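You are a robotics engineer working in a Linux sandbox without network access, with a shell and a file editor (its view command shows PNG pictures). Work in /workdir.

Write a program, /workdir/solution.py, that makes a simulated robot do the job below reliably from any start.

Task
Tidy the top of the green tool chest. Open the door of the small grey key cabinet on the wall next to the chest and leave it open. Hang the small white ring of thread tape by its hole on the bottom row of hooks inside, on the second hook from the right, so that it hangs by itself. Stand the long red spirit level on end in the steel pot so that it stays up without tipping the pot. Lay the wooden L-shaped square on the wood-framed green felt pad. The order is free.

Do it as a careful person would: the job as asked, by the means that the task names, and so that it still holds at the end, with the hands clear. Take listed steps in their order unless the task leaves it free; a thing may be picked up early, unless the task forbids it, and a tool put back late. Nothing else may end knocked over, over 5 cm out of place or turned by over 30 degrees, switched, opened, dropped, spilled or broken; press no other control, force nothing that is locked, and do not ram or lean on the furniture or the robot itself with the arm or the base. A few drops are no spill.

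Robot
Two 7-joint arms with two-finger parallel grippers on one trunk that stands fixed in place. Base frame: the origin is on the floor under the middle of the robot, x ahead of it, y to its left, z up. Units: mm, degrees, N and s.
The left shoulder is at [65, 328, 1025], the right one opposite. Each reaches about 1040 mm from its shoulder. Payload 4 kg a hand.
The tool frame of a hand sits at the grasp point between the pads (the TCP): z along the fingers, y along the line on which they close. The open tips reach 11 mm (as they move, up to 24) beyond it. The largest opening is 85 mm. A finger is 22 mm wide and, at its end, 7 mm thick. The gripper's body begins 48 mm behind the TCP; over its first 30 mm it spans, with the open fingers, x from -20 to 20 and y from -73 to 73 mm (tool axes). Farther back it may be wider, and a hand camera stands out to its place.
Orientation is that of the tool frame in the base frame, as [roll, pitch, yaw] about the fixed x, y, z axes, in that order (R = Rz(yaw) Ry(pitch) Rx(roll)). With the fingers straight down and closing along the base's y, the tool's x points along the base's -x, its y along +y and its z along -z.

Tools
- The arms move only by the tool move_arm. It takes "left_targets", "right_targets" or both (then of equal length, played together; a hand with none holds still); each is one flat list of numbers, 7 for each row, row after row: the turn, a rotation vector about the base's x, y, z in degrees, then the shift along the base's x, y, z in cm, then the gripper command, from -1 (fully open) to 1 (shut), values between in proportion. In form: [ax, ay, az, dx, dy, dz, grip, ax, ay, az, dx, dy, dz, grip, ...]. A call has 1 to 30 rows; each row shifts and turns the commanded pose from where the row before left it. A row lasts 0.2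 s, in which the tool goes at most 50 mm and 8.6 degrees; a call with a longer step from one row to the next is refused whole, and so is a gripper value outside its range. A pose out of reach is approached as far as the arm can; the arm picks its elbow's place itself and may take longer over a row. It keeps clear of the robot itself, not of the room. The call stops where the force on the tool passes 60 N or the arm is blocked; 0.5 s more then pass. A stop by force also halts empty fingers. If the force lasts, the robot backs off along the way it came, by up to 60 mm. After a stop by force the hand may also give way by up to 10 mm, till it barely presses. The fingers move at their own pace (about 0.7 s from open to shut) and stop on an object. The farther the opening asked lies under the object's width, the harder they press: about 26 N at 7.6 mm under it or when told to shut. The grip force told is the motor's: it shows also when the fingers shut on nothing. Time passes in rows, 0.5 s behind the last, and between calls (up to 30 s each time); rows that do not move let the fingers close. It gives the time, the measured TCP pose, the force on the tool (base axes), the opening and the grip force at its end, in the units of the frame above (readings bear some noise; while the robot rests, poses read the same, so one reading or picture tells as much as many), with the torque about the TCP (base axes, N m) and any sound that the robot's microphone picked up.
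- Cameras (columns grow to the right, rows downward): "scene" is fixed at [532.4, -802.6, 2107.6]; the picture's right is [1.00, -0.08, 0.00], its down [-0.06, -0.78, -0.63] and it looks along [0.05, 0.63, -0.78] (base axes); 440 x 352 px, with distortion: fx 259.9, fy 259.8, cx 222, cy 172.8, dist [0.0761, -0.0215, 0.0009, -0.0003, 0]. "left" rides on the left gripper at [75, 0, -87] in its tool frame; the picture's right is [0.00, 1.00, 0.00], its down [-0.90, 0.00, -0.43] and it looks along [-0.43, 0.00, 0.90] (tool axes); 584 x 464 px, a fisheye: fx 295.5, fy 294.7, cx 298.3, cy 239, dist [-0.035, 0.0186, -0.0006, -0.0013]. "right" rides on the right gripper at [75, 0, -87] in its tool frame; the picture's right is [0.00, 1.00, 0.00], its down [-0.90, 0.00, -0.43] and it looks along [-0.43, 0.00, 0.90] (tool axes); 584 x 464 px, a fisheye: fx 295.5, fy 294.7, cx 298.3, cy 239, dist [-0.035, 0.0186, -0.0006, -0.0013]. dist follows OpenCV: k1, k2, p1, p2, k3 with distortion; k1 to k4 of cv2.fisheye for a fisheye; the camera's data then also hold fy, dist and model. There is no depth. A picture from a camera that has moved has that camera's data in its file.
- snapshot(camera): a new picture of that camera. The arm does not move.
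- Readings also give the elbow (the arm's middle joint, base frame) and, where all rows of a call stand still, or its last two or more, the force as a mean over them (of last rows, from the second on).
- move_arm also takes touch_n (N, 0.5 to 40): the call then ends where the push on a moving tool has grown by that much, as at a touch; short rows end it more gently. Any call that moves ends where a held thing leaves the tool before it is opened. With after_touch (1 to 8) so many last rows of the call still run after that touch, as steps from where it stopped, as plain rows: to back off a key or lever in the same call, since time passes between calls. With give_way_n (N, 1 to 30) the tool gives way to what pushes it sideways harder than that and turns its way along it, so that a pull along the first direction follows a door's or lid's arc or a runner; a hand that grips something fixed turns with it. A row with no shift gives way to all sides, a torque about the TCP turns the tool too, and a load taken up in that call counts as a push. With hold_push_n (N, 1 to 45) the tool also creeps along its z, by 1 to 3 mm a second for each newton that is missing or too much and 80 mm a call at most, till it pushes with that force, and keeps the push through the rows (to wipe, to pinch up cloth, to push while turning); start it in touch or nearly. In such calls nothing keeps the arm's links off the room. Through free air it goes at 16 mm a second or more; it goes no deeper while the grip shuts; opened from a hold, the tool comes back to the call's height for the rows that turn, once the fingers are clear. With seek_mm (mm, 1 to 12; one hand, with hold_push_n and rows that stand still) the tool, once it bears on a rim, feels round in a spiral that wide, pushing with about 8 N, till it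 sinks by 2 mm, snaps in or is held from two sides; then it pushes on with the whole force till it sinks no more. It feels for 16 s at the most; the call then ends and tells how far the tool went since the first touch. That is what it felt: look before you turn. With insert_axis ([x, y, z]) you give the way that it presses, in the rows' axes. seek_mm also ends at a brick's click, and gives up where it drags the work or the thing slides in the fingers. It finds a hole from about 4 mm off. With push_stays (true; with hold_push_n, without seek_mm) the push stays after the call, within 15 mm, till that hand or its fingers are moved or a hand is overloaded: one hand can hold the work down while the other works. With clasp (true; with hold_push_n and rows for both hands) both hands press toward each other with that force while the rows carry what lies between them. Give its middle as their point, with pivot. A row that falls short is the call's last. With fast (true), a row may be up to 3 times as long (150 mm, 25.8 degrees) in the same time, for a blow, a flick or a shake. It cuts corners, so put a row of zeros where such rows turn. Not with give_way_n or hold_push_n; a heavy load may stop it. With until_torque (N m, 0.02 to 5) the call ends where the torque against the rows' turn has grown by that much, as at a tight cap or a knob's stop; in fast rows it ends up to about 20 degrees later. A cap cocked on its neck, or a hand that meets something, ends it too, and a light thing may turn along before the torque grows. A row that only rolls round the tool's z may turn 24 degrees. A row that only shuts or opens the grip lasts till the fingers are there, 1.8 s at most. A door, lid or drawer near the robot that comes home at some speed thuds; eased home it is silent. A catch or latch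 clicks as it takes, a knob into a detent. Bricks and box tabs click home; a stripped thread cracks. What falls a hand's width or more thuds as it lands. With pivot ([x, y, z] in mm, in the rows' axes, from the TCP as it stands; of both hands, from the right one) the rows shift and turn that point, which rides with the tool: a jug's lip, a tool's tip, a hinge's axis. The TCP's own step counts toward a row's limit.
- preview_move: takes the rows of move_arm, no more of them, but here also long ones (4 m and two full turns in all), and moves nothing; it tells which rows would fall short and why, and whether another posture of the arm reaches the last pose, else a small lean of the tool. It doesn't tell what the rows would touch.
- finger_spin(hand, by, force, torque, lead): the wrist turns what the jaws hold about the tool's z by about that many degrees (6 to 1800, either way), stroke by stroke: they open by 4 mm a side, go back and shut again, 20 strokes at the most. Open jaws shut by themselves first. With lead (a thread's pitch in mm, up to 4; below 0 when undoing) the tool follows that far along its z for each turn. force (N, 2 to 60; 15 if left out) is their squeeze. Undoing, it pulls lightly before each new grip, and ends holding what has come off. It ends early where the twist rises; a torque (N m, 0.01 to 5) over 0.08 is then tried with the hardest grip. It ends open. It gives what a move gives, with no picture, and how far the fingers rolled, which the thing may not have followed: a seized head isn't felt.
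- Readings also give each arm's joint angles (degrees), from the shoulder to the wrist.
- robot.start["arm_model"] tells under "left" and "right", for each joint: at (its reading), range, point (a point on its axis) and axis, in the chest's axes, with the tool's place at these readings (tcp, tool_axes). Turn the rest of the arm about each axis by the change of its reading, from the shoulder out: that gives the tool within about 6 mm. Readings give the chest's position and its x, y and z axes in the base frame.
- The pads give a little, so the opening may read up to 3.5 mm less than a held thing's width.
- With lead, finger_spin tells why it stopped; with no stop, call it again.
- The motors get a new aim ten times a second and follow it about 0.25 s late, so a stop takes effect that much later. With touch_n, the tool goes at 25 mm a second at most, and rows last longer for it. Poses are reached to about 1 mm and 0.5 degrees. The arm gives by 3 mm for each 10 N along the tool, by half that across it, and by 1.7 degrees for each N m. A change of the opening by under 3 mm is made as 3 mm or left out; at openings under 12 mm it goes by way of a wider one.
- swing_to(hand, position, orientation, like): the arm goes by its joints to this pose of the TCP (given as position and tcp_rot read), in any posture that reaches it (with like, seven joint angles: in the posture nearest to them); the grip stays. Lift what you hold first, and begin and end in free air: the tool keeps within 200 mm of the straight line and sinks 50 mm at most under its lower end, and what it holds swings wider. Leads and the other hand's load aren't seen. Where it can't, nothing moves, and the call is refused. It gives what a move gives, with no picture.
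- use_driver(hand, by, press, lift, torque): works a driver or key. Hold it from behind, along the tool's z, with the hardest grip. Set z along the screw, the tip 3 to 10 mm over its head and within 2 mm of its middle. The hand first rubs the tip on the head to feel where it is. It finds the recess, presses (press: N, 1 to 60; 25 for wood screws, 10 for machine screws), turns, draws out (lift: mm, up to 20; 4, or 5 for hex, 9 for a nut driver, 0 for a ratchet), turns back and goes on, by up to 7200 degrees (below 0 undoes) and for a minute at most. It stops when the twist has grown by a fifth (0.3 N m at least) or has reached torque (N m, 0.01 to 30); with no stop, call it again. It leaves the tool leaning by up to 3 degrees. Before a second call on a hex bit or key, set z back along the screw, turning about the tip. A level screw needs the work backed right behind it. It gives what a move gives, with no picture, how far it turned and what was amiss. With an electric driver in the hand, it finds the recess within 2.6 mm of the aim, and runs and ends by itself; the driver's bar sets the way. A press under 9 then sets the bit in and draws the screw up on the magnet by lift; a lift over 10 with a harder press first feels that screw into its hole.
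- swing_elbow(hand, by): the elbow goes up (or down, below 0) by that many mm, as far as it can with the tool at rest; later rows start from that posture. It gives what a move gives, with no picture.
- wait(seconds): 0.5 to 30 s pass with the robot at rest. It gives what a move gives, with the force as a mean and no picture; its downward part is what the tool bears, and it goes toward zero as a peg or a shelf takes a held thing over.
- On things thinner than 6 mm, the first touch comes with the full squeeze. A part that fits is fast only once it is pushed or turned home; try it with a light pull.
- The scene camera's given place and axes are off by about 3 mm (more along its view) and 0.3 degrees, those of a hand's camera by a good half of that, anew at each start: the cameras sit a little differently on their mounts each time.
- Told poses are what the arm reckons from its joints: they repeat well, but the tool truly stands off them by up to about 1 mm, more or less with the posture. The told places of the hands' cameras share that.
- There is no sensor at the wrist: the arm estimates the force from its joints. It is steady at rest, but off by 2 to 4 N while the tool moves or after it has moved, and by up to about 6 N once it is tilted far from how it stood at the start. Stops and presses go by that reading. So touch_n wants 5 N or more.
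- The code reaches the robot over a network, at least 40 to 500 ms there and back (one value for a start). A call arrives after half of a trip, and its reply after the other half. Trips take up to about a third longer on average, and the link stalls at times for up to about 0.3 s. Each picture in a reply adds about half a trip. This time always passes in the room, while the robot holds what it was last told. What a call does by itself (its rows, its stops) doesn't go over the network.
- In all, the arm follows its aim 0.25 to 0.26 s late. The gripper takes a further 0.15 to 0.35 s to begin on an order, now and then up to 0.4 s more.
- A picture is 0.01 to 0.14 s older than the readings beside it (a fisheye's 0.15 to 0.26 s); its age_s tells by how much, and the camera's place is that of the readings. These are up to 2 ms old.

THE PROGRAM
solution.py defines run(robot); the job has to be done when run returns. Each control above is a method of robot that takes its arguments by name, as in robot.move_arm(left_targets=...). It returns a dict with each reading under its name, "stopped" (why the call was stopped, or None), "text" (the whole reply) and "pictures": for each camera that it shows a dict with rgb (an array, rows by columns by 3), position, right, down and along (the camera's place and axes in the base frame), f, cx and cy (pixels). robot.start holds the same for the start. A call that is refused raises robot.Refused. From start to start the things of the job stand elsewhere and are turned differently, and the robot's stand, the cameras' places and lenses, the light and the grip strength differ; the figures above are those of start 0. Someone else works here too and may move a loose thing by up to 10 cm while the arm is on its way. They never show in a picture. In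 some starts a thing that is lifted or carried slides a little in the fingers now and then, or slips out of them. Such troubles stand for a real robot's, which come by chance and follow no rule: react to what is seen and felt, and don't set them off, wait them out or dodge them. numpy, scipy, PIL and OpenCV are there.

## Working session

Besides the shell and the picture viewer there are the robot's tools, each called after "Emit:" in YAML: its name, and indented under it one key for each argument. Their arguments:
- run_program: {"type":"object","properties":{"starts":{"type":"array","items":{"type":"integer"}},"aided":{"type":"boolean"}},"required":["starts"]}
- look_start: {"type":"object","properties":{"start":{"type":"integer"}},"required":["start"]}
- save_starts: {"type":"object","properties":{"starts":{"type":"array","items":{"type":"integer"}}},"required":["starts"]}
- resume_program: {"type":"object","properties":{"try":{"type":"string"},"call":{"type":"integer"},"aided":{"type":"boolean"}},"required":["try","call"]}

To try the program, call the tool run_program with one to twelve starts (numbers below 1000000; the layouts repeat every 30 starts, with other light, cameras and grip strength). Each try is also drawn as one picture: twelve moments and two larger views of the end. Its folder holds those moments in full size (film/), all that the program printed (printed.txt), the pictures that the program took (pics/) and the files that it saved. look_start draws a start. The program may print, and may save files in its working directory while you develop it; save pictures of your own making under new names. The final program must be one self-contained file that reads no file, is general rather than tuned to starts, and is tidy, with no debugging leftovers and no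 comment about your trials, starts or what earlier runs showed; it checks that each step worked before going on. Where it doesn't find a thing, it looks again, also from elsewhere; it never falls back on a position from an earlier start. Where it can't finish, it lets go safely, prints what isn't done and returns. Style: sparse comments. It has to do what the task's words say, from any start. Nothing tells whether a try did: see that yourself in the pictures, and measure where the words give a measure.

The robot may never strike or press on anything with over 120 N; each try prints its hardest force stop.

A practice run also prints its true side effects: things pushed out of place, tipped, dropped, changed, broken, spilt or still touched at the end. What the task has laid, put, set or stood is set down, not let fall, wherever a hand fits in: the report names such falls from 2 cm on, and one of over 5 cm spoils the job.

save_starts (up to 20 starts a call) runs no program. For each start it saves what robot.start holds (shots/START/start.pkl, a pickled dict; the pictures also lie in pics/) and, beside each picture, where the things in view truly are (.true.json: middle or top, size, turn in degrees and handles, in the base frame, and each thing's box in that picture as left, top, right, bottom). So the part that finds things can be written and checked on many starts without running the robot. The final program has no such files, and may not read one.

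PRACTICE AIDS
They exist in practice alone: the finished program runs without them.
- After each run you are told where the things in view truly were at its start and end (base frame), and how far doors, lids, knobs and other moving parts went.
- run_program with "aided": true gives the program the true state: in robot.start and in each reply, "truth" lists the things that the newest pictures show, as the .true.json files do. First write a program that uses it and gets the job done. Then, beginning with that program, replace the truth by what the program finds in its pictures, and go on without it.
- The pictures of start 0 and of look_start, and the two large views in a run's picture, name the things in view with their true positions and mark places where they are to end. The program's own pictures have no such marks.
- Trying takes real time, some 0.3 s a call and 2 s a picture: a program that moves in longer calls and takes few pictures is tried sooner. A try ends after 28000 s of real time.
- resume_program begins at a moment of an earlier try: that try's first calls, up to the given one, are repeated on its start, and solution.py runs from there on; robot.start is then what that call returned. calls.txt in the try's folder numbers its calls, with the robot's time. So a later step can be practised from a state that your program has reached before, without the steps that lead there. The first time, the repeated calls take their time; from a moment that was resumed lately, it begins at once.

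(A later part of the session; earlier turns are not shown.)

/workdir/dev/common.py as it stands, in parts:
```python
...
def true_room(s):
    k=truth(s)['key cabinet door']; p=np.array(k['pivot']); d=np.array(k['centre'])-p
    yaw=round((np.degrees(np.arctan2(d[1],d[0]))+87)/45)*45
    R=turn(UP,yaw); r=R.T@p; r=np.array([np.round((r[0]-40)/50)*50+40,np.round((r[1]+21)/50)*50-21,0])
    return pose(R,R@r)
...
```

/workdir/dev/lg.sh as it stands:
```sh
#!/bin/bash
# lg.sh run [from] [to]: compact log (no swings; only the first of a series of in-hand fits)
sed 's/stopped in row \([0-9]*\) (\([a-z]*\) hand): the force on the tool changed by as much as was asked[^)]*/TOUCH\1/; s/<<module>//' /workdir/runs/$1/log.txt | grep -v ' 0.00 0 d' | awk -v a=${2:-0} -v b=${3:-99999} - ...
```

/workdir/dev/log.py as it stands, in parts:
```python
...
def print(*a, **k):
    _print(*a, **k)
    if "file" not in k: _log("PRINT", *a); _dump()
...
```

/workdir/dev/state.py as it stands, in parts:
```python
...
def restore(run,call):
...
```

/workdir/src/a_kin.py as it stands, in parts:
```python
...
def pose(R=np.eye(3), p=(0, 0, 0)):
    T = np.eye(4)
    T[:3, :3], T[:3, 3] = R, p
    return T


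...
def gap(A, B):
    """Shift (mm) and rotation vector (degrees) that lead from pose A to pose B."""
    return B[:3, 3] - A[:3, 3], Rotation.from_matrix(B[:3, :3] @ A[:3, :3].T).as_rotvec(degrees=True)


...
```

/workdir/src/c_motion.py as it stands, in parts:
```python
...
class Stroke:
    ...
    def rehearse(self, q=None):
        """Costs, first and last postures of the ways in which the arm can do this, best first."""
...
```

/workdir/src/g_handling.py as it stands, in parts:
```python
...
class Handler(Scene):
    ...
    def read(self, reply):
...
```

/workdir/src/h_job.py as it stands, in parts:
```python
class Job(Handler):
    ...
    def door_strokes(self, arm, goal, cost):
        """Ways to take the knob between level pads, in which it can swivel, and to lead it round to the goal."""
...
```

Emit:
run_program:
  starts: [22,7,35,36,39,40,41,42]
  aided: true

```text
start 22: the program ran to its end; ended at 348 s after 146 calls; force stops 0; side effects: none; picture: runs/025_start22/film.png
truly, at the start (base frame, mm): key cabinet door middle [756.0, 302.0, 1480.0], turned to 0.0 degrees (shut 0.0, open 105.0); thread tape middle [827.0, -35.0, 968.0], turned 45.0 degrees; spirit level middle [682.0, -322.0, 986.0], turned 45.0 degrees; stick pot middle [725.0, -87.0, 1025.0], turned 115.0 degrees; clamping square middle [668.0, -198.0, 969.0], turned 45.0 degrees; felted display panel middle [967.0, -238.0, 969.0], turned -160.0 degrees; top left locker door middle [161.0, -586.0, 1357.0], turned to 0.0 degrees (shut 0.0, open 105.0); top tool cabinet drawer middle [694.0, -199.0, 872.0], slid to 0.0 (shut 0.0, open 375.0); first aid cabinet door middle [381.0, 592.0, 1480.0], turned to 0.0 degrees (shut 0.0, open 105.0)
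truly, at the end (base frame, mm): key cabinet door middle [529.0, 307.0, 1480.0], turned to 98.3 degrees (shut 0.0, open 105.0); thread tape middle [822.0, 297.0, 1373.0], turned 132.0 degrees; bottom fourth key hook top [826.0, 299.0, 1378.0], turned -45.0 degrees; spirit level middle [685.0, -108.0, 1189.0], turned -94.0 degrees; stick pot middle [685.0, -109.0, 1025.0], turned 108.0 degrees; clamping square middle [961.0, -214.0, 987.0], turned 80.0 degrees; felted display panel middle [967.0, -238.0, 969.0], turned -160.0 degrees; top tool cabinet drawer middle [694.0, -199.0, 872.0], slid to 0.0 (shut 0.0, open 375.0); hammer middle [764.0, -453.0, 976.0], turned 45.0 degrees; second tool cabinet drawer middle [694.0, -199.0, 779.0], slid to 0.0 (shut 0.0, open 375.0)
truly, parts that move: key cabinet door turns from 0 (shut) to 105 (open) degrees: 0 at the start, 0 to 98.3 on the way, 98.3 at the end; top left locker door turns from 0 (shut) to 105 (open) degrees: 0 at the start, 0 to 0 on the way, 0 at the end; top tool cabinet drawer slides from 0 (shut) to 375 (open) mm: 0 at the start, 0 to 0 on the way, 0 at the end; first aid cabinet door turns from 0 (shut) to 105 (open) degrees: 0 at the start, 0 to 0 on the way, 0 at the end; second tool cabinet drawer slides from 0 (shut) to 375 (open) mm: 0 at the start, 0 to 0 on the way, 0 at the end
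The job is done.

start 7: the program ran to its end; ended at 539 s after 255 calls; force stops 0; side effects: none; picture: runs/025_start7/film.png
truly, at the start (base frame, mm): key cabinet door middle [321.0, 798.0, 1480.0], turned to 0.0 degrees (shut 0.0, open 105.0); thread tape middle [610.0, 610.0, 968.0], turned 90.0 degrees; spirit level middle [710.0, 305.0, 986.0], turned 90.0 degrees; stick pot middle [632.0, 467.0, 1025.0], turned -176.0 degrees; clamping square middle [586.0, 339.0, 969.0], turned -69.0 degrees; felted display panel middle [831.0, 623.0, 969.0], turned 70.0 degrees; top left locker door middle [528.0, -251.0, 1357.0], turned to 0.0 degrees (shut 0.0, open 105.0); top middle locker door middle [528.0, -551.0, 1357.0], turned to 0.0 degrees (shut 0.0, open 105.0); top tool cabinet drawer middle [631.0, 400.0, 872.0], slid to 0.0 (shut 0.0, open 375.0); second tool cabinet drawer middle [631.0, 400.0, 779.0], slid to 0.0 (shut 0.0, open 375.0)
truly, at the end (base frame, mm): key cabinet door middle [159.0, 640.0, 1480.0], turned to 97.7 degrees (shut 0.0, open 105.0); thread tape middle [374.0, 842.0, 1372.0], turned 175.0 degrees; bottom fourth key hook top [372.0, 846.0, 1378.0], turned 0.0 degrees; spirit level middle [636.0, 469.0, 1189.0], turned 62.0 degrees; stick pot middle [635.0, 469.0, 1025.0], turned -177.0 degrees; clamping square middle [862.0, 612.0, 987.0], turned -65.0 degrees; felted display panel middle [831.0, 623.0, 969.0], turned 70.0 degrees; hammer middle [860.0, 270.0, 976.0], turned 90.0 degrees; top tool cabinet drawer middle [631.0, 400.0, 872.0], slid to 0.0 (shut 0.0, open 375.0); second tool cabinet drawer middle [631.0, 400.0, 779.0], slid to 0.0 (shut 0.0, open 375.0)
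truly, parts that move: key cabinet door turns from 0 (shut) to 105 (open) degrees: 0 at the start, 0 to 97.8 on the way, 97.7 at the end; top left locker door turns from 0 (shut) to 105 (open) degrees: 0 at the start, 0 to 0 on the way, 0 at the end; top middle locker door turns from 0 (shut) to 105 (open) degrees: 0 at the start, 0 to 0 on the way, 0 at the end; top tool cabinet drawer slides from 0 (shut) to 375 (open) mm: 0 at the start, 0 to 0 on the way, 0 at the end; second tool cabinet drawer slides from 0 (shut) to 375 (open) mm: 0 at the start, 0 to 0 on the way, 0 at the end; first aid cabinet door turns from 0 (shut) to 105 (open) degrees: 0 at the start, 0 to 0 on the way, 0 at the end; third tool cabinet drawer slides from 0 (shut) to 375 (open) mm: 0 at the start, 0 to 0 on the way, 0 at the end; fourth tool cabinet drawer slides from 0 (shut) to 375 (open) mm: 0 at the start, 0 to 0 on the way, 0 at the end
stand_level: the pot's rim can't be made out
stand_level: the pot was not found
solution.py:1898: RuntimeWarning: invalid value encountered in arccos
  _log("PLAN", _who(), plan.stroke.arm.name, f"{plan.cost:.0f}", _pose(plan.stroke.first), "" if g is None else f"tilt {np.degrees(np.arccos(-plan.stroke.first[2,2])):.0f} lean {g.lean}")
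stand_level: the pot's rim can't be made out
stand_level: the level keeps meeting the pot's rim
The job is done.

start 35: the program ran to its end; ended at 348 s after 145 calls; force stops 0; side effects: none; picture: runs/025_start35/film.png
truly, at the start (base frame, mm): key cabinet door middle [791.0, 196.0, 1480.0], turned to 0.0 degrees (shut 0.0, open 105.0); thread tape middle [863.0, -141.0, 968.0], turned 45.0 degrees; spirit level middle [718.0, -428.0, 986.0], turned 45.0 degrees; stick pot middle [781.0, -229.0, 1025.0], turned 85.0 degrees; clamping square middle [586.0, -407.0, 969.0], turned 57.0 degrees; felted display panel middle [989.0, -318.0, 969.0], turned -149.0 degrees; first aid cabinet door middle [416.0, 486.0, 1480.0], turned to 0.0 degrees (shut 0.0, open 105.0); top tool cabinet drawer middle [729.0, -305.0, 872.0], slid to 0.0 (shut 0.0, open 375.0)
truly, at the end (base frame, mm): key cabinet door middle [582.0, 183.0, 1480.0], turned to 88.7 degrees (shut 0.0, open 105.0); thread tape middle [858.0, 192.0, 1373.0], turned -41.0 degrees; bottom fourth key hook top [862.0, 193.0, 1378.0], turned -45.0 degrees; spirit level middle [782.0, -229.0, 1202.0], turned 101.0 degrees; stick pot middle [783.0, -235.0, 1025.0], turned 86.0 degrees; clamping square middle [977.0, -298.0, 987.0], turned 91.0 degrees; felted display panel middle [989.0, -318.0, 969.0], turned -149.0 degrees; top tool cabinet drawer middle [729.0, -305.0, 872.0], slid to 0.0 (shut 0.0, open 375.0); hammer middle [799.0, -559.0, 976.0], turned 45.0 degrees; second tool cabinet drawer middle [729.0, -305.0, 779.0], slid to 0.0 (shut 0.0, open 375.0)
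truly, parts that move: key cabinet door turns from 0 (shut) to 105 (open) degrees: 0 at the start, 0 to 88.7 on the way, 88.7 at the end; first aid cabinet door turns from 0 (shut) to 105 (open) degrees: 0 at the start, 0 to 0 on the way, 0 at the end; top tool cabinet drawer slides from 0 (shut) to 375 (open) mm: 0 at the start, 0 to 0 on the way, 0 at the end; top left locker door turns from 0 (shut) to 105 (open) degrees: 0 at the start, 0 to 0 on the way, 0 at the end; second tool cabinet drawer slides from 0 (shut) to 375 (open) mm: 0 at the start, 0 to 0 on the way, 0 at the end; third tool cabinet drawer slides from 0 (shut) to 375 (open) mm: 0 at the start, 0 to 0 on the way, 0 at the end; fourth tool cabinet drawer slides from 0 (shut) to 375 (open) mm: 0 at the start, 0 to 0 on the way, 0 at the end
hang_tape: the tape slipped out of the fingers
The job is done.

start 36: the program ran to its end; ended at 446 s after 168 calls; force stops 0; side effects: none; picture: runs/025_start36/film.png
truly, at the start (base frame, mm): key cabinet door middle [848.0, -371.0, 1480.0], turned to 0.0 degrees (shut 0.0, open 105.0); thread tape middle [660.0, -660.0, 968.0], turned 0.0 degrees; spirit level middle [355.0, -760.0, 986.0], turned 0.0 degrees; stick pot middle [580.0, -673.0, 1025.0], turned 83.0 degrees; clamping square middle [355.0, -641.0, 969.0], turned 179.0 degrees; felted display panel middle [680.0, -790.0, 969.0], turned 0.0 degrees; back room door middle [458.0, 697.0, 1028.0], turned to 93.0 degrees (shut 0.0, open 100.0); top tool cabinet drawer middle [450.0, -681.0, 872.0], slid to 0.0 (shut 0.0, open 375.0)
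truly, at the end (base frame, mm): key cabinet door middle [691.0, -205.0, 1480.0], turned to 99.1 degrees (shut 0.0, open 105.0); thread tape middle [893.0, -419.0, 1373.0], turned -72.0 degrees; bottom fourth key hook top [896.0, -422.0, 1378.0], turned -90.0 degrees; spirit level middle [550.0, -693.0, 1201.0], turned 51.0 degrees; stick pot middle [547.0, -697.0, 1025.0], turned 82.0 degrees; clamping square middle [682.0, -821.0, 987.0], turned -135.0 degrees; felted display panel middle [680.0, -790.0, 969.0], turned 0.0 degrees; hammer middle [320.0, -910.0, 976.0], turned 0.0 degrees; top tool cabinet drawer middle [450.0, -681.0, 872.0], slid to 0.0 (shut 0.0, open 375.0); second tool cabinet drawer middle [450.0, -681.0, 779.0], slid to 0.0 (shut 0.0, open 375.0)
truly, parts that move: key cabinet door turns from 0 (shut) to 105 (open) degrees: 0 at the start, 0 to 99.1 on the way, 99.1 at the end; back room door turns from 0 (shut) to 100 (open) degrees: 93 at the start, 93 to 93 on the way, 93 at the end; top tool cabinet drawer slides from 0 (shut) to 375 (open) mm: 0 at the start, 0 to 0 on the way, 0 at the end; first aid cabinet door turns from 0 (shut) to 105 (open) degrees: 0 at the start, 0 to 0 on the way, 0 at the end; second tool cabinet drawer slides from 0 (shut) to 375 (open) mm: 0 at the start, 0 to 0 on the way, 0 at the end; third tool cabinet drawer slides from 0 (shut) to 375 (open) mm: 0 at the start, 0 to 0 on the way, 0 at the end; fourth tool cabinet drawer slides from 0 (shut) to 375 (open) mm: 0 at the start, 0 to 0 on the way, 0 at the end
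lay_square: the square slipped out of the fingers
lay_square: the square slipped out of the fingers
The job is done.

start 39: the program ran to its end; ended at 219 s after 98 calls; force stops 0; side effects: none; picture: runs/025_start39/film.png
truly, at the start (base frame, mm): key cabinet door middle [791.0, 196.0, 1480.0], turned to 0.0 degrees (shut 0.0, open 105.0); thread tape middle [863.0, -141.0, 968.0], turned 45.0 degrees; spirit level middle [718.0, -428.0, 986.0], turned 45.0 degrees; stick pot middle [747.0, -163.0, 1025.0], turned -35.0 degrees; clamping square middle [625.0, -335.0, 969.0], turned 146.0 degrees; felted display panel middle [987.0, -331.0, 969.0], turned -38.0 degrees; first aid cabinet door middle [416.0, 486.0, 1480.0], turned to 0.0 degrees (shut 0.0, open 105.0); top tool cabinet drawer middle [729.0, -305.0, 872.0], slid to 0.0 (shut 0.0, open 375.0)
truly, at the end (base frame, mm): key cabinet door middle [583.0, 181.0, 1480.0], turned to 87.8 degrees (shut 0.0, open 105.0); thread tape middle [863.0, -141.0, 968.0], turned 45.0 degrees; bottom fourth key hook top [862.0, 193.0, 1378.0], turned -45.0 degrees; spirit level middle [748.0, -164.0, 1189.0], turned -143.0 degrees; stick pot middle [747.0, -163.0, 1025.0], turned -35.0 degrees; clamping square middle [968.0, -358.0, 987.0], turned -172.0 degrees; felted display panel middle [987.0, -331.0, 969.0], turned -38.0 degrees
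truly, parts that move: key cabinet door turns from 0 (shut) to 105 (open) degrees: 0 at the start, 0 to 87.8 on the way, 87.8 at the end; first aid cabinet door turns from 0 (shut) to 105 (open) degrees: 0 at the start, 0 to 0 on the way, 0 at the end; top tool cabinet drawer slides from 0 (shut) to 375 (open) mm: 0 at the start, 0 to 0 on the way, 0 at the end; top left locker door turns from 0 (shut) to 105 (open) degrees: 0 at the start, 0 to 0 on the way, 0 at the end; second tool cabinet drawer slides from 0 (shut) to 375 (open) mm: 0 at the start, 0 to 0 on the way, 0 at the end; third tool cabinet drawer slides from 0 (shut) to 375 (open) mm: 0 at the start, 0 to 0 on the way, 0 at the end; fourth tool cabinet drawer slides from 0 (shut) to 375 (open) mm: 0 at the start, 0 to 0 on the way, 0 at the end
open_door: no hand can lead the door round
open_door: no hand can lead the door round
open_door: no hand can lead the door round
open_door: no hand can lead the door round
hang_tape: the door is not open
hang_tape: the door is not open
hang_tape: the door is not open
hang_tape: the door is not open
hang_tape: no hand reaches the tape
hang_tape: no hand reaches the tape
hang_tape: no hand reaches the tape
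hang_tape: no hand reaches the tape
hang_tape: no hand reaches the tape
hang_tape: no hand reaches the tape
hang_tape: no hand reaches the tape
hang_tape: no hand reaches the tape
Not done: hang up the tape.

start 40: the program ran to its end; ended at 390 s after 161 calls; force stops 0; side effects: none; picture: runs/025_start40/film.png
truly, at the start (base frame, mm): key cabinet door middle [791.0, 337.0, 1480.0], turned to 0.0 degrees (shut 0.0, open 105.0); thread tape middle [863.0, 0.0, 968.0], turned 45.0 degrees; spirit level middle [718.0, -286.0, 986.0], turned 45.0 degrees; stick pot middle [767.0, -47.0, 1025.0], turned 8.0 degrees; clamping square middle [660.0, -178.0, 969.0], turned 129.0 degrees; felted display panel middle [979.0, -190.0, 969.0], turned -116.0 degrees; top left locker door middle [196.0, -550.0, 1357.0], turned to 0.0 degrees (shut 0.0, open 105.0)
truly, at the end (base frame, mm): key cabinet door middle [564.0, 342.0, 1480.0], turned to 98.5 degrees (shut 0.0, open 105.0); thread tape middle [858.0, 332.0, 1373.0], turned 133.0 degrees; bottom fourth key hook top [862.0, 335.0, 1378.0], turned -45.0 degrees; spirit level middle [737.0, -63.0, 1205.0], turned 77.0 degrees; stick pot middle [735.0, -69.0, 1025.0], turned 5.0 degrees; clamping square middle [949.0, -175.0, 987.0], turned 109.0 degrees; felted display panel middle [979.0, -190.0, 969.0], turned -116.0 degrees; top tool cabinet drawer middle [729.0, -163.0, 872.0], slid to 0.0 (shut 0.0, open 375.0); hammer middle [799.0, -417.0, 976.0], turned 45.0 degrees; second tool cabinet drawer middle [729.0, -163.0, 779.0], slid to 0.0 (shut 0.0, open 375.0)
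truly, parts that move: key cabinet door turns from 0 (shut) to 105 (open) degrees: 0 at the start, 0 to 98.5 on the way, 98.5 at the end; top left locker door turns from 0 (shut) to 105 (open) degrees: 0 at the start, 0 to 0 on the way, 0 at the end; first aid cabinet door turns from 0 (shut) to 105 (open) degrees: 0 at the start, 0 to 0 on the way, 0 at the end; top tool cabinet drawer slides from 0 (shut) to 375 (open) mm: 0 at the start, 0 to 0 on the way, 0 at the end; second tool cabinet drawer slides from 0 (shut) to 375 (open) mm: 0 at the start, 0 to 0 on the way, 0 at the end; third tool cabinet drawer slides from 0 (shut) to 375 (open) mm: 0 at the start, 0 to 0 on the way, 0 at the end
hang_tape: the tape does not show where it was
The job is done.

start 41: the program ran to its end; ended at 400 s after 145 calls; force stops 0; side effects: none; picture: runs/025_start41/film.png
truly, at the start (base frame, mm): key cabinet door middle [791.0, 337.0, 1480.0], turned to 0.0 degrees (shut 0.0, open 105.0); thread tape middle [863.0, 0.0, 968.0], turned 45.0 degrees; spirit level middle [718.0, -286.0, 986.0], turned 45.0 degrees; stick pot middle [666.0, -130.0, 1025.0], turned -139.0 degrees; clamping square middle [549.0, -293.0, 969.0], turned 128.0 degrees; felted display panel middle [993.0, -229.0, 969.0], turned -147.0 degrees; top left locker door middle [196.0, -550.0, 1357.0], turned to 0.0 degrees (shut 0.0, open 105.0)
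truly, at the end (base frame, mm): key cabinet door middle [565.0, 340.0, 1480.0], turned to 97.4 degrees (shut 0.0, open 105.0); thread tape middle [859.0, 332.0, 1373.0], turned 131.0 degrees; bottom fourth key hook top [862.0, 335.0, 1378.0], turned -45.0 degrees; spirit level middle [665.0, -131.0, 1205.0], turned 16.0 degrees; stick pot middle [670.0, -129.0, 1025.0], turned -142.0 degrees; clamping square middle [995.0, -235.0, 987.0], turned -147.0 degrees; felted display panel middle [993.0, -229.0, 969.0], turned -147.0 degrees; top tool cabinet drawer middle [729.0, -163.0, 872.0], slid to 0.0 (shut 0.0, open 375.0); second tool cabinet drawer middle [729.0, -163.0, 779.0], slid to 0.0 (shut 0.0, open 375.0)
truly, parts that move: key cabinet door turns from 0 (shut) to 105 (open) degrees: 0 at the start, 0 to 97.4 on the way, 97.4 at the end; top left locker door turns from 0 (shut) to 105 (open) degrees: 0 at the start, 0 to 0 on the way, 0 at the end; first aid cabinet door turns from 0 (shut) to 105 (open) degrees: 0 at the start, 0 to 0 on the way, 0 at the end; top tool cabinet drawer slides from 0 (shut) to 375 (open) mm: 0 at the start, 0 to 0 on the way, 0 at the end; second tool cabinet drawer slides from 0 (shut) to 375 (open) mm: 0 at the start, 0 to 0 on the way, 0 at the end; third tool cabinet drawer slides from 0 (shut) to 375 (open) mm: 0 at the start, 0 to 0 on the way, 0 at the end; fourth tool cabinet drawer slides from 0 (shut) to 375 (open) mm: 0 at the start, 0 to 0 on the way, 0 at the end
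The job is done.

start 42: the program ran to its end; ended at 320 s after 140 calls; force stops 0; side effects: none; picture: runs/025_start42/film.png
truly, at the start (base frame, mm): key cabinet door middle [791.0, 337.0, 1480.0], turned to 0.0 degrees (shut 0.0, open 105.0); thread tape middle [863.0, 0.0, 968.0], turned 45.0 degrees; spirit level middle [718.0, -286.0, 986.0], turned 45.0 degrees; stick pot middle [655.0, -115.0, 1025.0], turned -1.0 degrees; clamping square middle [556.0, -256.0, 969.0], turned -39.0 degrees; felted display panel middle [992.0, -199.0, 969.0], turned -106.0 degrees; top left locker door middle [196.0, -550.0, 1357.0], turned to 0.0 degrees (shut 0.0, open 105.0)
truly, at the end (base frame, mm): key cabinet door middle [564.0, 342.0, 1480.0], turned to 98.1 degrees (shut 0.0, open 105.0); thread tape middle [859.0, 332.0, 1372.0], turned 128.0 degrees; bottom fourth key hook top [862.0, 335.0, 1378.0], turned -45.0 degrees; spirit level middle [743.0, -122.0, 1189.0], turned -149.0 degrees; stick pot middle [742.0, -122.0, 1025.0], turned -1.0 degrees; clamping square middle [991.0, -202.0, 987.0], turned -16.0 degrees; felted display panel middle [992.0, -199.0, 969.0], turned -106.0 degrees; hammer middle [799.0, -417.0, 976.0], turned 45.0 degrees; top tool cabinet drawer middle [729.0, -163.0, 872.0], slid to 0.0 (shut 0.0, open 375.0); second tool cabinet drawer middle [729.0, -163.0, 779.0], slid to 0.0 (shut 0.0, open 375.0)
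truly, parts that move: key cabinet door turns from 0 (shut) to 105 (open) degrees: 0 at the start, 0 to 98.1 on the way, 98.1 at the end; top left locker door turns from 0 (shut) to 105 (open) degrees: 0 at the start, 0 to 0 on the way, 0 at the end; first aid cabinet door turns from 0 (shut) to 105 (open) degrees: 0 at the start, 0 to 0 on the way, 0 at the end; top tool cabinet drawer slides from 0 (shut) to 375 (open) mm: 0 at the start, 0 to 0 on the way, 0 at the end; second tool cabinet drawer slides from 0 (shut) to 375 (open) mm: 0 at the start, 0 to 0 on the way, 0 at the end; third tool cabinet drawer slides from 0 (shut) to 375 (open) mm: 0 at the start, 0 to 0 on the way, 0 at the end; fourth tool cabinet drawer slides from 0 (shut) to 375 (open) mm: 0 at the start, 0 to 0 on the way, 0 at the end
stand_level: the pot has moved
The job is done.
```

```bash
cd /workdir; for s in 35 36 40 41 42 22; do echo == $s; grep -E "enter_pot|seat_level|grip<release|TRUE (level|pot|held level)" runs/025_start$s/log.txt | tail -12 | sed 's/  */ /g' | cut -c1-150; done
```

```text
== 35
[310.2 c127] fit POT aim_level<enter_pot 1.00 38 d [-1.6 1.4 2.1] [0. 0. 0.]
[313.1 c128] mv r enter_pot<stand_level 2 [ 0.7 -0.4 -9.7] p [ 772.3 -240.9 1331. ] F [ 1.6 5.8 -3.5] o 22.0 
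[317.3 c129] mv r enter_pot<stand_level 16 [ -0.4 -0.1 -23.7] p [ 772.5 -241.4 1307.5] F [ 2.5 4.6 -2.7] o 22.0 
[318.8 c131] TRUE held level in tool [-9.2 0.7 13.8] [ 783. -230. 1302.] -30.0 90
[323.9 c132] mv r seat_level<stand_level 9 [ -0.5 0.4 -82.5] p [ 771.2 -241.1 1224.2] F [ 1.9 5.1 -3.5] o 22.0 
[328.2 c133] mv r seat_level<stand_level 30 [ 0.7 0.1 -34.9] p [ 770.9 -241. 1209.5] F [ 2.3 4.6 -1.1] o 22.0 stopped in row 17 (right hand): the forc
[332.7 c134] mv r press_down<seat_level 17 [0. 0. 0.] p [ 768. -236.7 1203.4] F [ 1.7 4.2 23. ] o 22.0 
[337.1 c135] mv r press_down<seat_level 17 [0. 0. 0.] p [ 768.3 -238.6 1200.6] F [ 0.1 5.3 25. ] o 22.0 
[340.1 c136] mv r press_down<seat_level 10 [0. 0. 0.] p [ 772. -241.2 1201.1] F [ 1.2 6. -1.7] o 22.0 
[342.6 c137] mv r grip<release 3 [0. 0. 0.] p [ 771.5 -241.2 1201.6] F [ 1. 4.3 -0.5] o 85.1 
[347.1 c140] TRUE level [ 782. -229. 1202.] 101.0 89
[347.1 c140] TRUE pot [ 783. -235. 1025.] 86.0 0
== 36
[408.6 c155] mv r enter_pot<stand_level 17 [ 0.3 -0.9 -24.6] p [ 542. -695.4 1313. ] F [ 2.1 -2.2 -2.8] o 22.0 
[410.0 c157] TRUE held level in tool [-10.5 0.1 9.8] [ 551. -694. 1301.] 14.0 90
[414.8 c158] mv r seat_level<stand_level 9 [ -0.6 1.2 -82. ] p [ 541.5 -694.7 1230.8] F [ 3. -2.2 -3.6] o 22.0 
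[419.1 c159] mv r seat_level<stand_level 30 [ 0.1 0.5 -35.3] p [ 540.7 -694.1 1214.5] F [ 2.8 -1.6 -2.3] o 22.0 stopped in row 17 (right hand): the fo
[423.4 c160] mv r press_down<seat_level 17 [0. 0. 0.] p [ 542. -689.8 1211. ] F [ 3.4 -1.4 25.8] o 22.0 
[427.8 c161] mv r press_down<seat_level 17 [0. 0. 0.] p [ 540.8 -691.4 1210. ] F [ 1.6 -1.6 25.4] o 22.0 
[432.1 c162] mv r press_down<seat_level 17 [0. 0. 0.] p [ 541. -690.3 1208.8] F [ 3.9 -2.6 25.4] o 22.0 
[436.4 c163] mv r press_down<seat_level 17 [0. 0. 0.] p [ 540.8 -691.6 1207.7] F [ 2.5 -1.1 26.5] o 22.0 
[439.3 c164] mv r press_down<seat_level 10 [0. 0. 0.] p [ 541. -695. 1208.6] F [ 3. -2.8 -2. ] o 22.0 
[441.5 c165] mv r grip<release 3 [0. 0. 0.] p [ 540.7 -694.2 1208.2] F [ 2.7 -2.6 0.2] o 85.3 
[445.8 c168] TRUE level [ 550. -693. 1201.] 51.0 89
[445.8 c168] TRUE pot [ 547. -697. 1025.] 82.0 0
== 40
[353.5 c146] mv r enter_pot<stand_level 17 [ -0.2 -0.4 -25.3] p [ 732.9 -68.5 1299.7] F [ 0. 0.8 -3.2] o 22.0 
[354.7 c148] TRUE held level in tool [-0.6 0.3 6.2] [ 737. -64. 1301.] 6.0 90
[359.0 c149] mv r seat_level<stand_level 9 [ -0.2 0.5 -81.3] p [ 732.8 -67.6 1218. ] F [ 0. 1.3 -3.7] o 22.0 
[362.5 c150] mv r seat_level<stand_level 30 [ -0.2 -0.4 -35.1] p [ 732.2 -67.4 1207.2] F [-0.3 1.3 -0.9] o 22.0 stopped in row 14 (right hand): the fo
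[366.6 c151] mv r press_down<seat_level 17 [0. 0. 0.] p [ 728.7 -64.7 1205. ] F [-0.3 2.3 25.8] o 22.0 
[370.7 c152] mv r press_down<seat_level 17 [0. 0. 0.] p [ 729.3 -66.8 1203.8] F [-0.9 2.5 26.2] o 22.0 
[374.9 c153] mv r press_down<seat_level 17 [0. 0. 0.] p [ 729.3 -66.1 1203. ] F [ 2.3 3.2 25.1] o 22.0 
[379.0 c154] mv r press_down<seat_level 17 [0. 0. 0.] p [ 729.5 -65.8 1202.3] F [ 1.5 2. 25.5] o 22.0 
[381.7 c155] mv r press_down<seat_level 10 [0. 0. 0.] p [ 733.6 -66.9 1202.5] F [1. 0.7 0.6] o 22.0 
[384.9 c156] mv r grip<release 3 [0. 0. 0.] p [ 733.4 -67.4 1202.1] F [0.1 0.8 0.6] o 85.0 
[389.5 c159] TRUE level [ 737. -63. 1205.] 77.0 88
[389.5 c159] TRUE pot [ 735. -69. 1025.] 5.0 0
== 41
[360.1 c130] mv r enter_pot<stand_level 2 [ 0.1 0.1 -10.3] p [ 620.7 -139.7 1331. ] F [ 2.3 -0.3 -4.2] o 22.0 
[364.3 c131] mv r enter_pot<stand_level 16 [ -0.5 0.3 -23.1] p [ 620.6 -140.1 1309.4] F [ 2.5 -0.4 -4.1] o 22.0 
[365.7 c133] TRUE held level in tool [-3.7 -0.1 46.7] [ 666. -132. 1302.] 126.0 90
[370.8 c134] mv r seat_level<stand_level 9 [ -0.3 0.6 -83.7] p [ 620.6 -139. 1225.8] F [ 3. -0.3 -4.9] o 22.0 
[374.5 c135] mv r seat_level<stand_level 30 [ -0.4 -0.4 -35.9] p [ 620.4 -139.1 1214.3] F [ 1.5 -0.6 -1.9] o 22.0 stopped in row 14 (right hand): the 
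[379.1 c136] mv r press_down<seat_level 17 [0. 0. 0.] p [ 620.6 -140.9 1209.6] F [ 0.7 -1.1 23.4] o 22.0 
[383.5 c137] mv r press_down<seat_level 17 [0. 0. 0.] p [ 619.4 -138.8 1207. ] F [ 0.2 -0.3 27.1] o 22.0 
[387.9 c138] mv r press_down<seat_level 17 [0. 0. 0.] p [ 620.2 -139.4 1206.2] F [ 1.3 1.4 25.5] o 22.0 
[390.8 c139] mv r press_down<seat_level 10 [0. 0. 0.] p [ 620.3 -138.5 1206.6] F [3.4 0.6 2.1] o 22.0 
[394.7 c140] mv r grip<release 3 [0. 0. 0.] p [ 620.1 -138. 1205.8] F [ 2.3 -1.1 -1.1] o 85.2 
[399.1 c143] TRUE level [ 665. -131. 1205.] 16.0 91
[399.1 c143] TRUE pot [ 670. -129. 1025.] -142.0 0
== 42
[293.1 c126] mv r aim_level<enter_pot 1 [ 0.1 0.3 -0.1] p [ 741.4 -124.1 1338.7] F [ 4.8 0.2 -1.4] o 22.0 
[294.2 c128] TRUE held level in tool [4.1 0.4 2.3] [ 742. -123. 1334.] 54.0 90
[294.2 c128] fit POT aim_level<enter_pot 1.00 38 d [-1.4 1.2 2. ] [0. 0. 0.]
[296.0 c129] mv r enter_pot<stand_level 2 [ -0.1 0.2 -10. ] p [ 740.9 -122.6 1328.7] F [ 4.4 1.3 -1.3] o 22.0 
[300.0 c130] mv r enter_pot<stand_level 17 [ 0.5 -1.4 -24.2] p [ 741.3 -124.7 1304.7] F [ 3.9 2.9 -3.1] o 22.0 
[301.0 c132] TRUE held level in tool [4.5 0. 2.3] [ 742. -124. 1300.] 134.0 90
[305.2 c133] mv r seat_level<stand_level 9 [ 0.1 0.9 -82.4] p [ 741.4 -124.2 1221.7] F [4.8 1.2 0.2] o 22.0 
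[311.5 c134] mv r seat_level<stand_level 30 [ 0. 0.2 -35.2] p [ 741.3 -124.3 1193.5] F [4.9 0.6 0.2] o 22.0 stopped in row 28 (right hand): the force 
[314.1 c135] mv r press_down<seat_level 10 [0. 0. 0.] p [ 741.6 -124.2 1193.5] F [ 4.5 0.4 -1.2] o 22.0 
[316.1 c136] mv r grip<release 3 [0. 0. 0.] p [ 740.9 -124.6 1193.7] F [6.2 1. 0.6] o 85.3 
[319.7 c139] TRUE level [ 743. -122. 1189.] -149.0 90
[319.7 c139] TRUE pot [ 742. -122. 1025.] -1.0 0
== 22
[313.3 c131] mv r enter_pot<stand_level 2 [ 0.3 -0.1 -9.8] p [ 690.8 -106. 1328.4] F [ 2.3 0.3 -5.2] o 21.8 
[317.3 c132] mv r enter_pot<stand_level 17 [ -0.2 0.3 -24.2] p [ 691.3 -105.7 1304.9] F [-0.7 -1.8 -4. ] o 21.8 
[318.4 c134] TRUE held level in tool [1.3 0.5 3.7] [ 693. -103. 1303.] -116.0 90
[322.7 c135] mv r seat_level<stand_level 9 [ -0.7 0.1 -83. ] p [ 690.2 -106.3 1221.5] F [-0.3 -0.2 -3.8] o 21.8 
[326.3 c136] mv r seat_level<stand_level 30 [ 0.4 0.6 -35.3] p [ 689.8 -106. 1208.8] F [ 0.2 -1.8 -2.9] o 21.8 stopped in row 15 (right hand): the for
[330.4 c137] mv r press_down<seat_level 17 [0. 0. 0.] p [ 687.5 -104.5 1206.4] F [ 1.5 0.3 24.2] o 21.8 
[334.5 c138] mv r press_down<seat_level 17 [0. 0. 0.] p [ 688.3 -106. 1205.1] F [ 0.9 1.8 25.8] o 21.8 
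[338.6 c139] mv r press_down<seat_level 17 [0. 0. 0.] p [ 687.4 -107. 1187.3] F [-2.3 -3.4 26.1] o 21.8 
[341.2 c140] mv r press_down<seat_level 10 [0. 0. 0.] p [ 690.2 -105.1 1188.2] F [1.1 1.7 0. ] o 21.8 
[343.6 c141] mv r grip<release 3 [0. 0. 0.] p [ 690.5 -105.5 1188.5] F [-0.4 -0.3 -0.4] o 85.0 
[347.4 c144] TRUE level [ 685. -109. 1189.] 130.0 90
[347.4 c144] TRUE pot [ 685. -109. 1025.] 108.0 0
```

```bash
cd /workdir && dev/lg.sh 025_start39 0 220 | grep -v "mv \|PIC" | cut -c1-170 | uniq -f2 | head -50
```

```text
[ 0.0 c0] fit FINGERS __init__ 0.99 156 d [-2.2 -2.3 4.2] [0. 0. 0.]
[ 0.0 c0] fit FINGERS __init__ 0.82 129 d [-0.8 -0. -2.3] [0. 0. 0.]
[ 0.0 c0] cabinet [ 679.9 283.6 1480. ] [-0. -0. 45.1]
[ 0.0 c0] PLAN chest_views<survey right 30 [ 567.6 -291.1 1346. ] [180. -33.9 -22.7] 
[ 14.7 c6] TRUE tape [ 863. -141. 968.] 45.0 0
[ 14.7 c6] TRUE level [ 718. -428. 986.] 45.0 0
[ 14.7 c6] TRUE pot [ 747. -163. 1025.] -35.0 0
[ 14.7 c6] TRUE square [ 625. -335. 969.] 146.0 0
[ 14.7 c6] TRUE pad [ 987. -331. 969.] -38.0 0
[ 14.7 c6] fit CHEST survey 0.96 271 d [-3.8 10. 0. ] [ 0. 0. -0.]
[ 14.7 c6] cabinet [ 676.7 293.7 1480. ] [-0. -0. 45.]
[ 14.7 c6] search level [ 716.4 -429.5 985.7] [90. -0. 45.]
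[ 14.7 c6] search pot [ 745.2 -164.5 1025. ] [-0. -0. 45.]
[ 14.7 c6] search pad [ 985.2 -333.1 969. ] [ -0. -0. 142.2]
[ 14.7 c6] search square [ 624.3 -336.6 968.8] [ -0. -0. 146.2]
[ 14.7 c6] search tape [ 861.5 -143.7 968. ] [-0. -0. 45.]
[ 14.7 c6] PLAN cabinet_views<find_cabinet right 12 [ 599.2 -16.7 1436.6] [ -0. -82.7 -131.8] 
[ 31.4 c7] REFUSED swing_to it found no way there; nothing moved [126.4 -27.8 81.6 95.5 40.7 -8.5 -13.3]
[ 33.5 c8] REFUSED swing_to it found no way there; nothing moved [126.4 -27.8 81.6 95.5 40.7 -8.5 -13.3]
[ 38.2 c12] cabinet [ 681.1 295.3 1478.2] [-0. -0. 44.9]
[ 38.2 c12] PRINT open_door: no hand can lead the door round
[ 38.2 c12] PRINT hang_tape: the door is not open
[ 54.5 c13] PLAN seize<take right 22 [ 626.3 -283.7 1055.9] [180. -45. -33.8] tilt 45 lean 0
[ 72.1 c25] TRUE held square in tool [-12.2 45.6 11.5] [ 601. -320. 1039.] 146.0 0
[ 72.1 c25] grip square [-12.1 45. 10.9] [180. 45. 180.]
[ 72.1 c25] PLAN carry<lay_square right 27 [ 913.8 -320.3 1114.2] [180. -45. 7.9] 
[ 79.8 c29] TRUE held square in tool [-12. 45.1 11.4] [ 919. -365. 1098.] -172.0 1
[ 79.8 c29] grip square [-12.6 45. 11.1] [180. 45. 180.]
[ 79.8 c29] fit TAPE sighting<update 1.00 35 d [3. 1.2 0. ] [0. 0. 0.]
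[ 83.1 c32] TRUE held square in tool [-12.6 45.4 11.7] [ 968. -357. 1012.] -173.0 0
[ 83.1 c32] grip square [-12.7 45. 11. ] [180. 45. 180.]
[ 95.1 c39] TRUE square [ 968. -358. 987.] -172.0 0
[ 98.4 c40] PLAN seize<take right 12 [ 708.4 -436.9 1062.8] [-180. -14. 45.] tilt 14 lean 0
[103.9 c44] fit PAD sighting<update 0.27 4 d [4.3 7.1 0. ] [0. 0. 6.4]
[114.8 c52] TRUE held level in tool [2.9 0.1 2.7] [ 711. -435. 1061.] 45.0 1
[114.8 c52] grip level [0.8 0. 4.1] [-90. -14. 0.]
[114.8 c52] PLAN carry<stand_level right 14 [ 742.8 -167.8 1353.2] [ 0. -76. -130.] 
[119.4 c53] REFUSED swing_to it found no way there; nothing moved [ 3.5 29.1 18.3 83.4 -121.9 73.6 117.3]
[123.9 c56] PLAN watch_pot<stand_level left 29 [ 617.9 -58.1 1187.2] [180. -74.4 -40. ] 
[133.3 c61] TRUE held level in tool [ 3.1 -0.1 3.3] [ 744. -166. 1357.] -97.0 90
[133.3 c61] grip level [3.3 0. 3.2] [-90. -14. 0.]
[133.3 c61] fit POT sighting<update 0.95 57 d [2.9 1.2 0. ] [0. 0. 0.]
[133.3 c61] fit PAD sighting<update 1.00 59 d [ 5.1 -0.1 0. ] [0. 0. 0.4]
[133.3 c61] fit POT aim_level<enter_pot 0.98 59 d [-1.3 1.1 1.6] [0. 0. 0.]
[136.0 c64] TRUE held level in tool [ 2.5 -0.6 3.3] [ 747. -162. 1336.] -98.0 90
[136.0 c64] grip level [3.6 0. 3.3] [-90. -14. 0.]
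[136.0 c64] fit POT aim_level<enter_pot 1.00 39 d [-0.8 0.6 1. ] [0. 0. 0.]
[142.5 c68] TRUE held level in tool [ 2.5 -0.1 3.1] [ 747. -163. 1301.] 19.0 90
[160.1 c75] TRUE level [ 748. -164. 1189.] -143.0 90
[160.1 c75] fit LEVEL sighting<update 0.96 94 d [ 0.5 -1.3 -4.7] [0.8 0.9 0.7]
```

```bash
cd /workdir && ls runs | tr '\n' ' '; grep -l "seek_mm" runs/*/solution.py dev/*.py | head; ls -t dev | head -20 | tr '\n' ' '; for d in runs/018* runs/020* runs/021*; do echo == $d; head -c 1500 $d/printed.txt; done
```

```text
002_start1 004_start0 005_start0 006_start0 007_start0 008_start0 009_start0 010_start0 011_start0 012_start0 013_start1 013_start14 013_start19 013_start27 013_start4 013_start7 014_start27 015_start12 015_start27 015_start4 016_start4 017_start19 017_start2 017_start3 017_start8 018_start8 019_start19 019_start2 019_start3 019_start8 020_start2 021_start2 022_start2 023_start2 024_start0 024_start1 024_start19 024_start22 024_start26 024_start7 025_start22 025_start35 025_start36 025_start39 025_start40 025_start41 025_start42 025_start7 state.py log.py mock.py t50.py sum.sh t46.py t45.py t44.py ed.py t43.py t42.py t41.py t40.py t39.py t38.py t37.py t36.py t35.py sh.py lg.sh == runs/018_start8
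start [743.5, -127.6, 1231.1] [-0.2, -2.3, -1.4] pot [742.0, -127.0, 1025.0] yaw -61.0 t0 foot 1008.0 [745.0, -126.0]
0 1204.7 pot [743.0, -129.0, 1025.0] yaw -62.0 t0 foot 982.0 [744.0, -125.0] | up: pot [744.0, -129.0, 1025.0]  -2.6
6 1190.8 pot [744.0, -128.0, 1025.0] yaw -65.0 t0 foot 968.0 [744.0, -125.0] | up: pot [744.0, -128.0, 1025.0]  -3.6
6 1186.9 pot [744.0, -128.0, 1025.0] yaw -65.0 t0 foot 964.0 [744.0, -126.0] | up: pot [744.0, -128.0, 1025.0]  -2.6
6 1197.1 pot [744.0, -127.0, 1025.0] yaw -65.0 t0 foot 974.0 [744.0, -125.0] | up: pot [744.0, -127.0, 1025.0]  -2.7
6 1205.2 pot [744.0, -127.0, 1025.0] yaw -65.0 t0 foot 982.0 [744.0, -125.0] | up: pot [744.0, -127.0, 1025.0]  -2.9
6 1201.5 pot [745.0, -127.0, 1025.0] yaw -65.0 t0 foot 978.0 [744.0, -125.0] | up: pot [745.0, -127.0, 1025.0]  -2.1
6 1204.8 pot [745.0, -127.0, 1025.0] yaw -64.0 t0 foot 982.0 [744.0, -125.0] | up: pot [744.0, -126.0, 1025.0]  -2.5
6 1198.0 pot [745.0, -125.0, 1025.0] yaw -63.0 t0 foot 975.0 [744.0, -124.0] | up: pot [745.0, -126.0, 1025.0]  -3.0
== runs/020_start2
1205.1 [ 3.9  1.8 -2.8] 0.26 True
1205.1 [ 3.7  1.9 -2.9] 0.21 True
1205.0 [ 3.9  0.8 -3.1] 0.32 True
1205.0 [ 4.8  0.8 -4.1] 0.39 True
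1205.0 [ 4.9  1.  -4. ] 0.38 True
1204.9 [ 4.3  0.8 -4.2] 0.37 True
1204.9 [ 5.   0.5 -4.6] 0.42 True
twist
1205.0 [ 2.  -0.2 -6.2] 0.26 False
1205.2 [ 3.6  1.  -4.9] 0.24 True
1205.1 [ 3.4  1.9 -6. ] 0.12 False
1205.0 [ 3.1  2.2 -4.7] 0.0 True
1205.0 [ 2.6  2.4 -5.8] -0.07 False
1204.9 [ 2.8  2.5 -4.6] -0.05 True
1204.8 [ 2.6  1.3 -6. ] 0.07 False
1204.8 [ 2.8  1.3 -4.8] 0.11 True
== runs/021_start2
1205.1 [3.4 1.7 2.5] 0.25 False
1205.0 [3.4 1.7 4.8] 0.25 False
1204.9 [3.6 1.7 6.6] 0.27 False
1204.8 [2.9 1.2 8.6] 0.3 False
1204.6 [ 3.1  1.5 10.4] 0.34 False
1204.4 [ 3.8  2.  11.2] 0.31 False
1204.1 [ 2.3  1.3 13.1] 0.32 False
1203.8 [ 2.9  1.9 14.6] 0.34 False
1203.6 [ 3.2  2.  16.3] 0.38 False
1203.3 [ 2.4  0.8 17.4] 0.47 False
1202.7 [ 2.6  0.7 18.5] 0.53 False
1202.3 [ 2.5  0.8 20.2] 0.57 False
1202.1 [ 2.2  0.8 22.6] 0.52 False
twist
1186.1 [2.4 2.7 6.9] 0.05 False
1186.3 [2.7 3.8 6.7] 0.18 False
1186.3 [3.2 5.9 7.7] 0.04 False
1186.3 [1.8 1.6 7.8] 0.03 False
```

```bash
cd /workdir && dev/lg.sh 025_start39 160 220 | grep -v "mv \|PIC" | cut -c1-150 | uniq -f2 | head -12; cat > dev/t51.py <<'EOF'
exec(open('/workdir/dev/state.py').read())
j=restore('025_start39',12); print([ (a.name,a.parked) for a in j.arms], gap(true_room(39)@pose(p=(0,0,1480)),j.cabinet))
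for arm in j.arms:
  for goal in (98,88,80,70,60,45):
    t=time.time(); rs=[(s.rehearse()[0][:1],k) for k,s in enumerate(j.door_strokes(arm,goal,0))]
    print(arm.name,goal,[(round(c[0]),k) for c,k in rs if len(c)],'%.1fs'%(time.time()-t))
EOF
export OMP_NUM_THREADS=1 OPENBLAS_NUM_THREADS=1; python3 dev/t51.py
```

```text
[160.1 c75] TRUE level [ 748. -164. 1189.] -143.0 90
[160.1 c75] fit LEVEL sighting<update 0.96 94 d [ 0.5 -1.3 -4.7] [0.8 0.9 0.7]
[160.1 c75] fit LEVEL sighting<update 0.96 94 d [ 0.7 -1.4 -4.7] [3.7 4.4 0.5]
[160.1 c75] fit LEVEL sighting<update 0.60 91 d [-3. 1.4 -4.4] [0.5 0.8 2.1]
[160.1 c75] fit SQUARE sighting<update 1.00 10 d [ 2.5 -2.3 0. ] [ 0. 0. -0.3]
[165.2 c76] PLAN pull_door<open_door right 61 [ 773.3 59.5 1442.2] [-90. -0. -60.1] 
[204.2 c87] PLAN cabinet_views<open_door right 16 [ 603.2 -15. 1434.9] [ 0. -82.7 -131.8] 
[219.2 c94] fit LEAF measure_door<open_door 0.90 56 d [ 2. -0.2 -0.9] [0. 0. 1.4]
[219.2 c94] door 88.63415885961521
[219.2 c94] fit HOOK_RAILS measure_hooks<open_door 0.74 407 d [0.8 2.5 0.4] [0. 0. 0.]
[219.2 c94] cabinet [ 682. 297.8 1478.7] [-0. -0. 44.9]
[219.2 c94] PRINT hang_tape: no hand reaches the tape
[('left', True), ('right', False)] (array([ 1.6, -0.9, -1.8]), array([ 0. ,  0. , -0.1]))
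left 98 [] 0.0s
left 88 [] 0.0s
left 80 [] 0.0s
left 70 [] 0.0s
left 60 [] 0.0s
left 45 [] 0.0s
right 98 [] 0.5s
right 88 [] 1.4s
right 80 [(61, 0), (61, 1), (44, 3), (58, 6), (58, 7), (41, 9)] 1.7s
right 70 [(49, 0), (48, 1), (43, 2), (42, 3), (27, 6), (27, 7), (25, 8), (25, 9)] 1.7s
right 60 [(34, 0), (34, 1), (39, 2), (39, 3), (25, 6), (25, 7), (18, 8), (18, 9)] 1.6s
right 45 [(34, 0), (33, 1), (28, 2), (28, 3), (25, 6), (25, 7), (18, 8), (18, 9)] 1.3s
```

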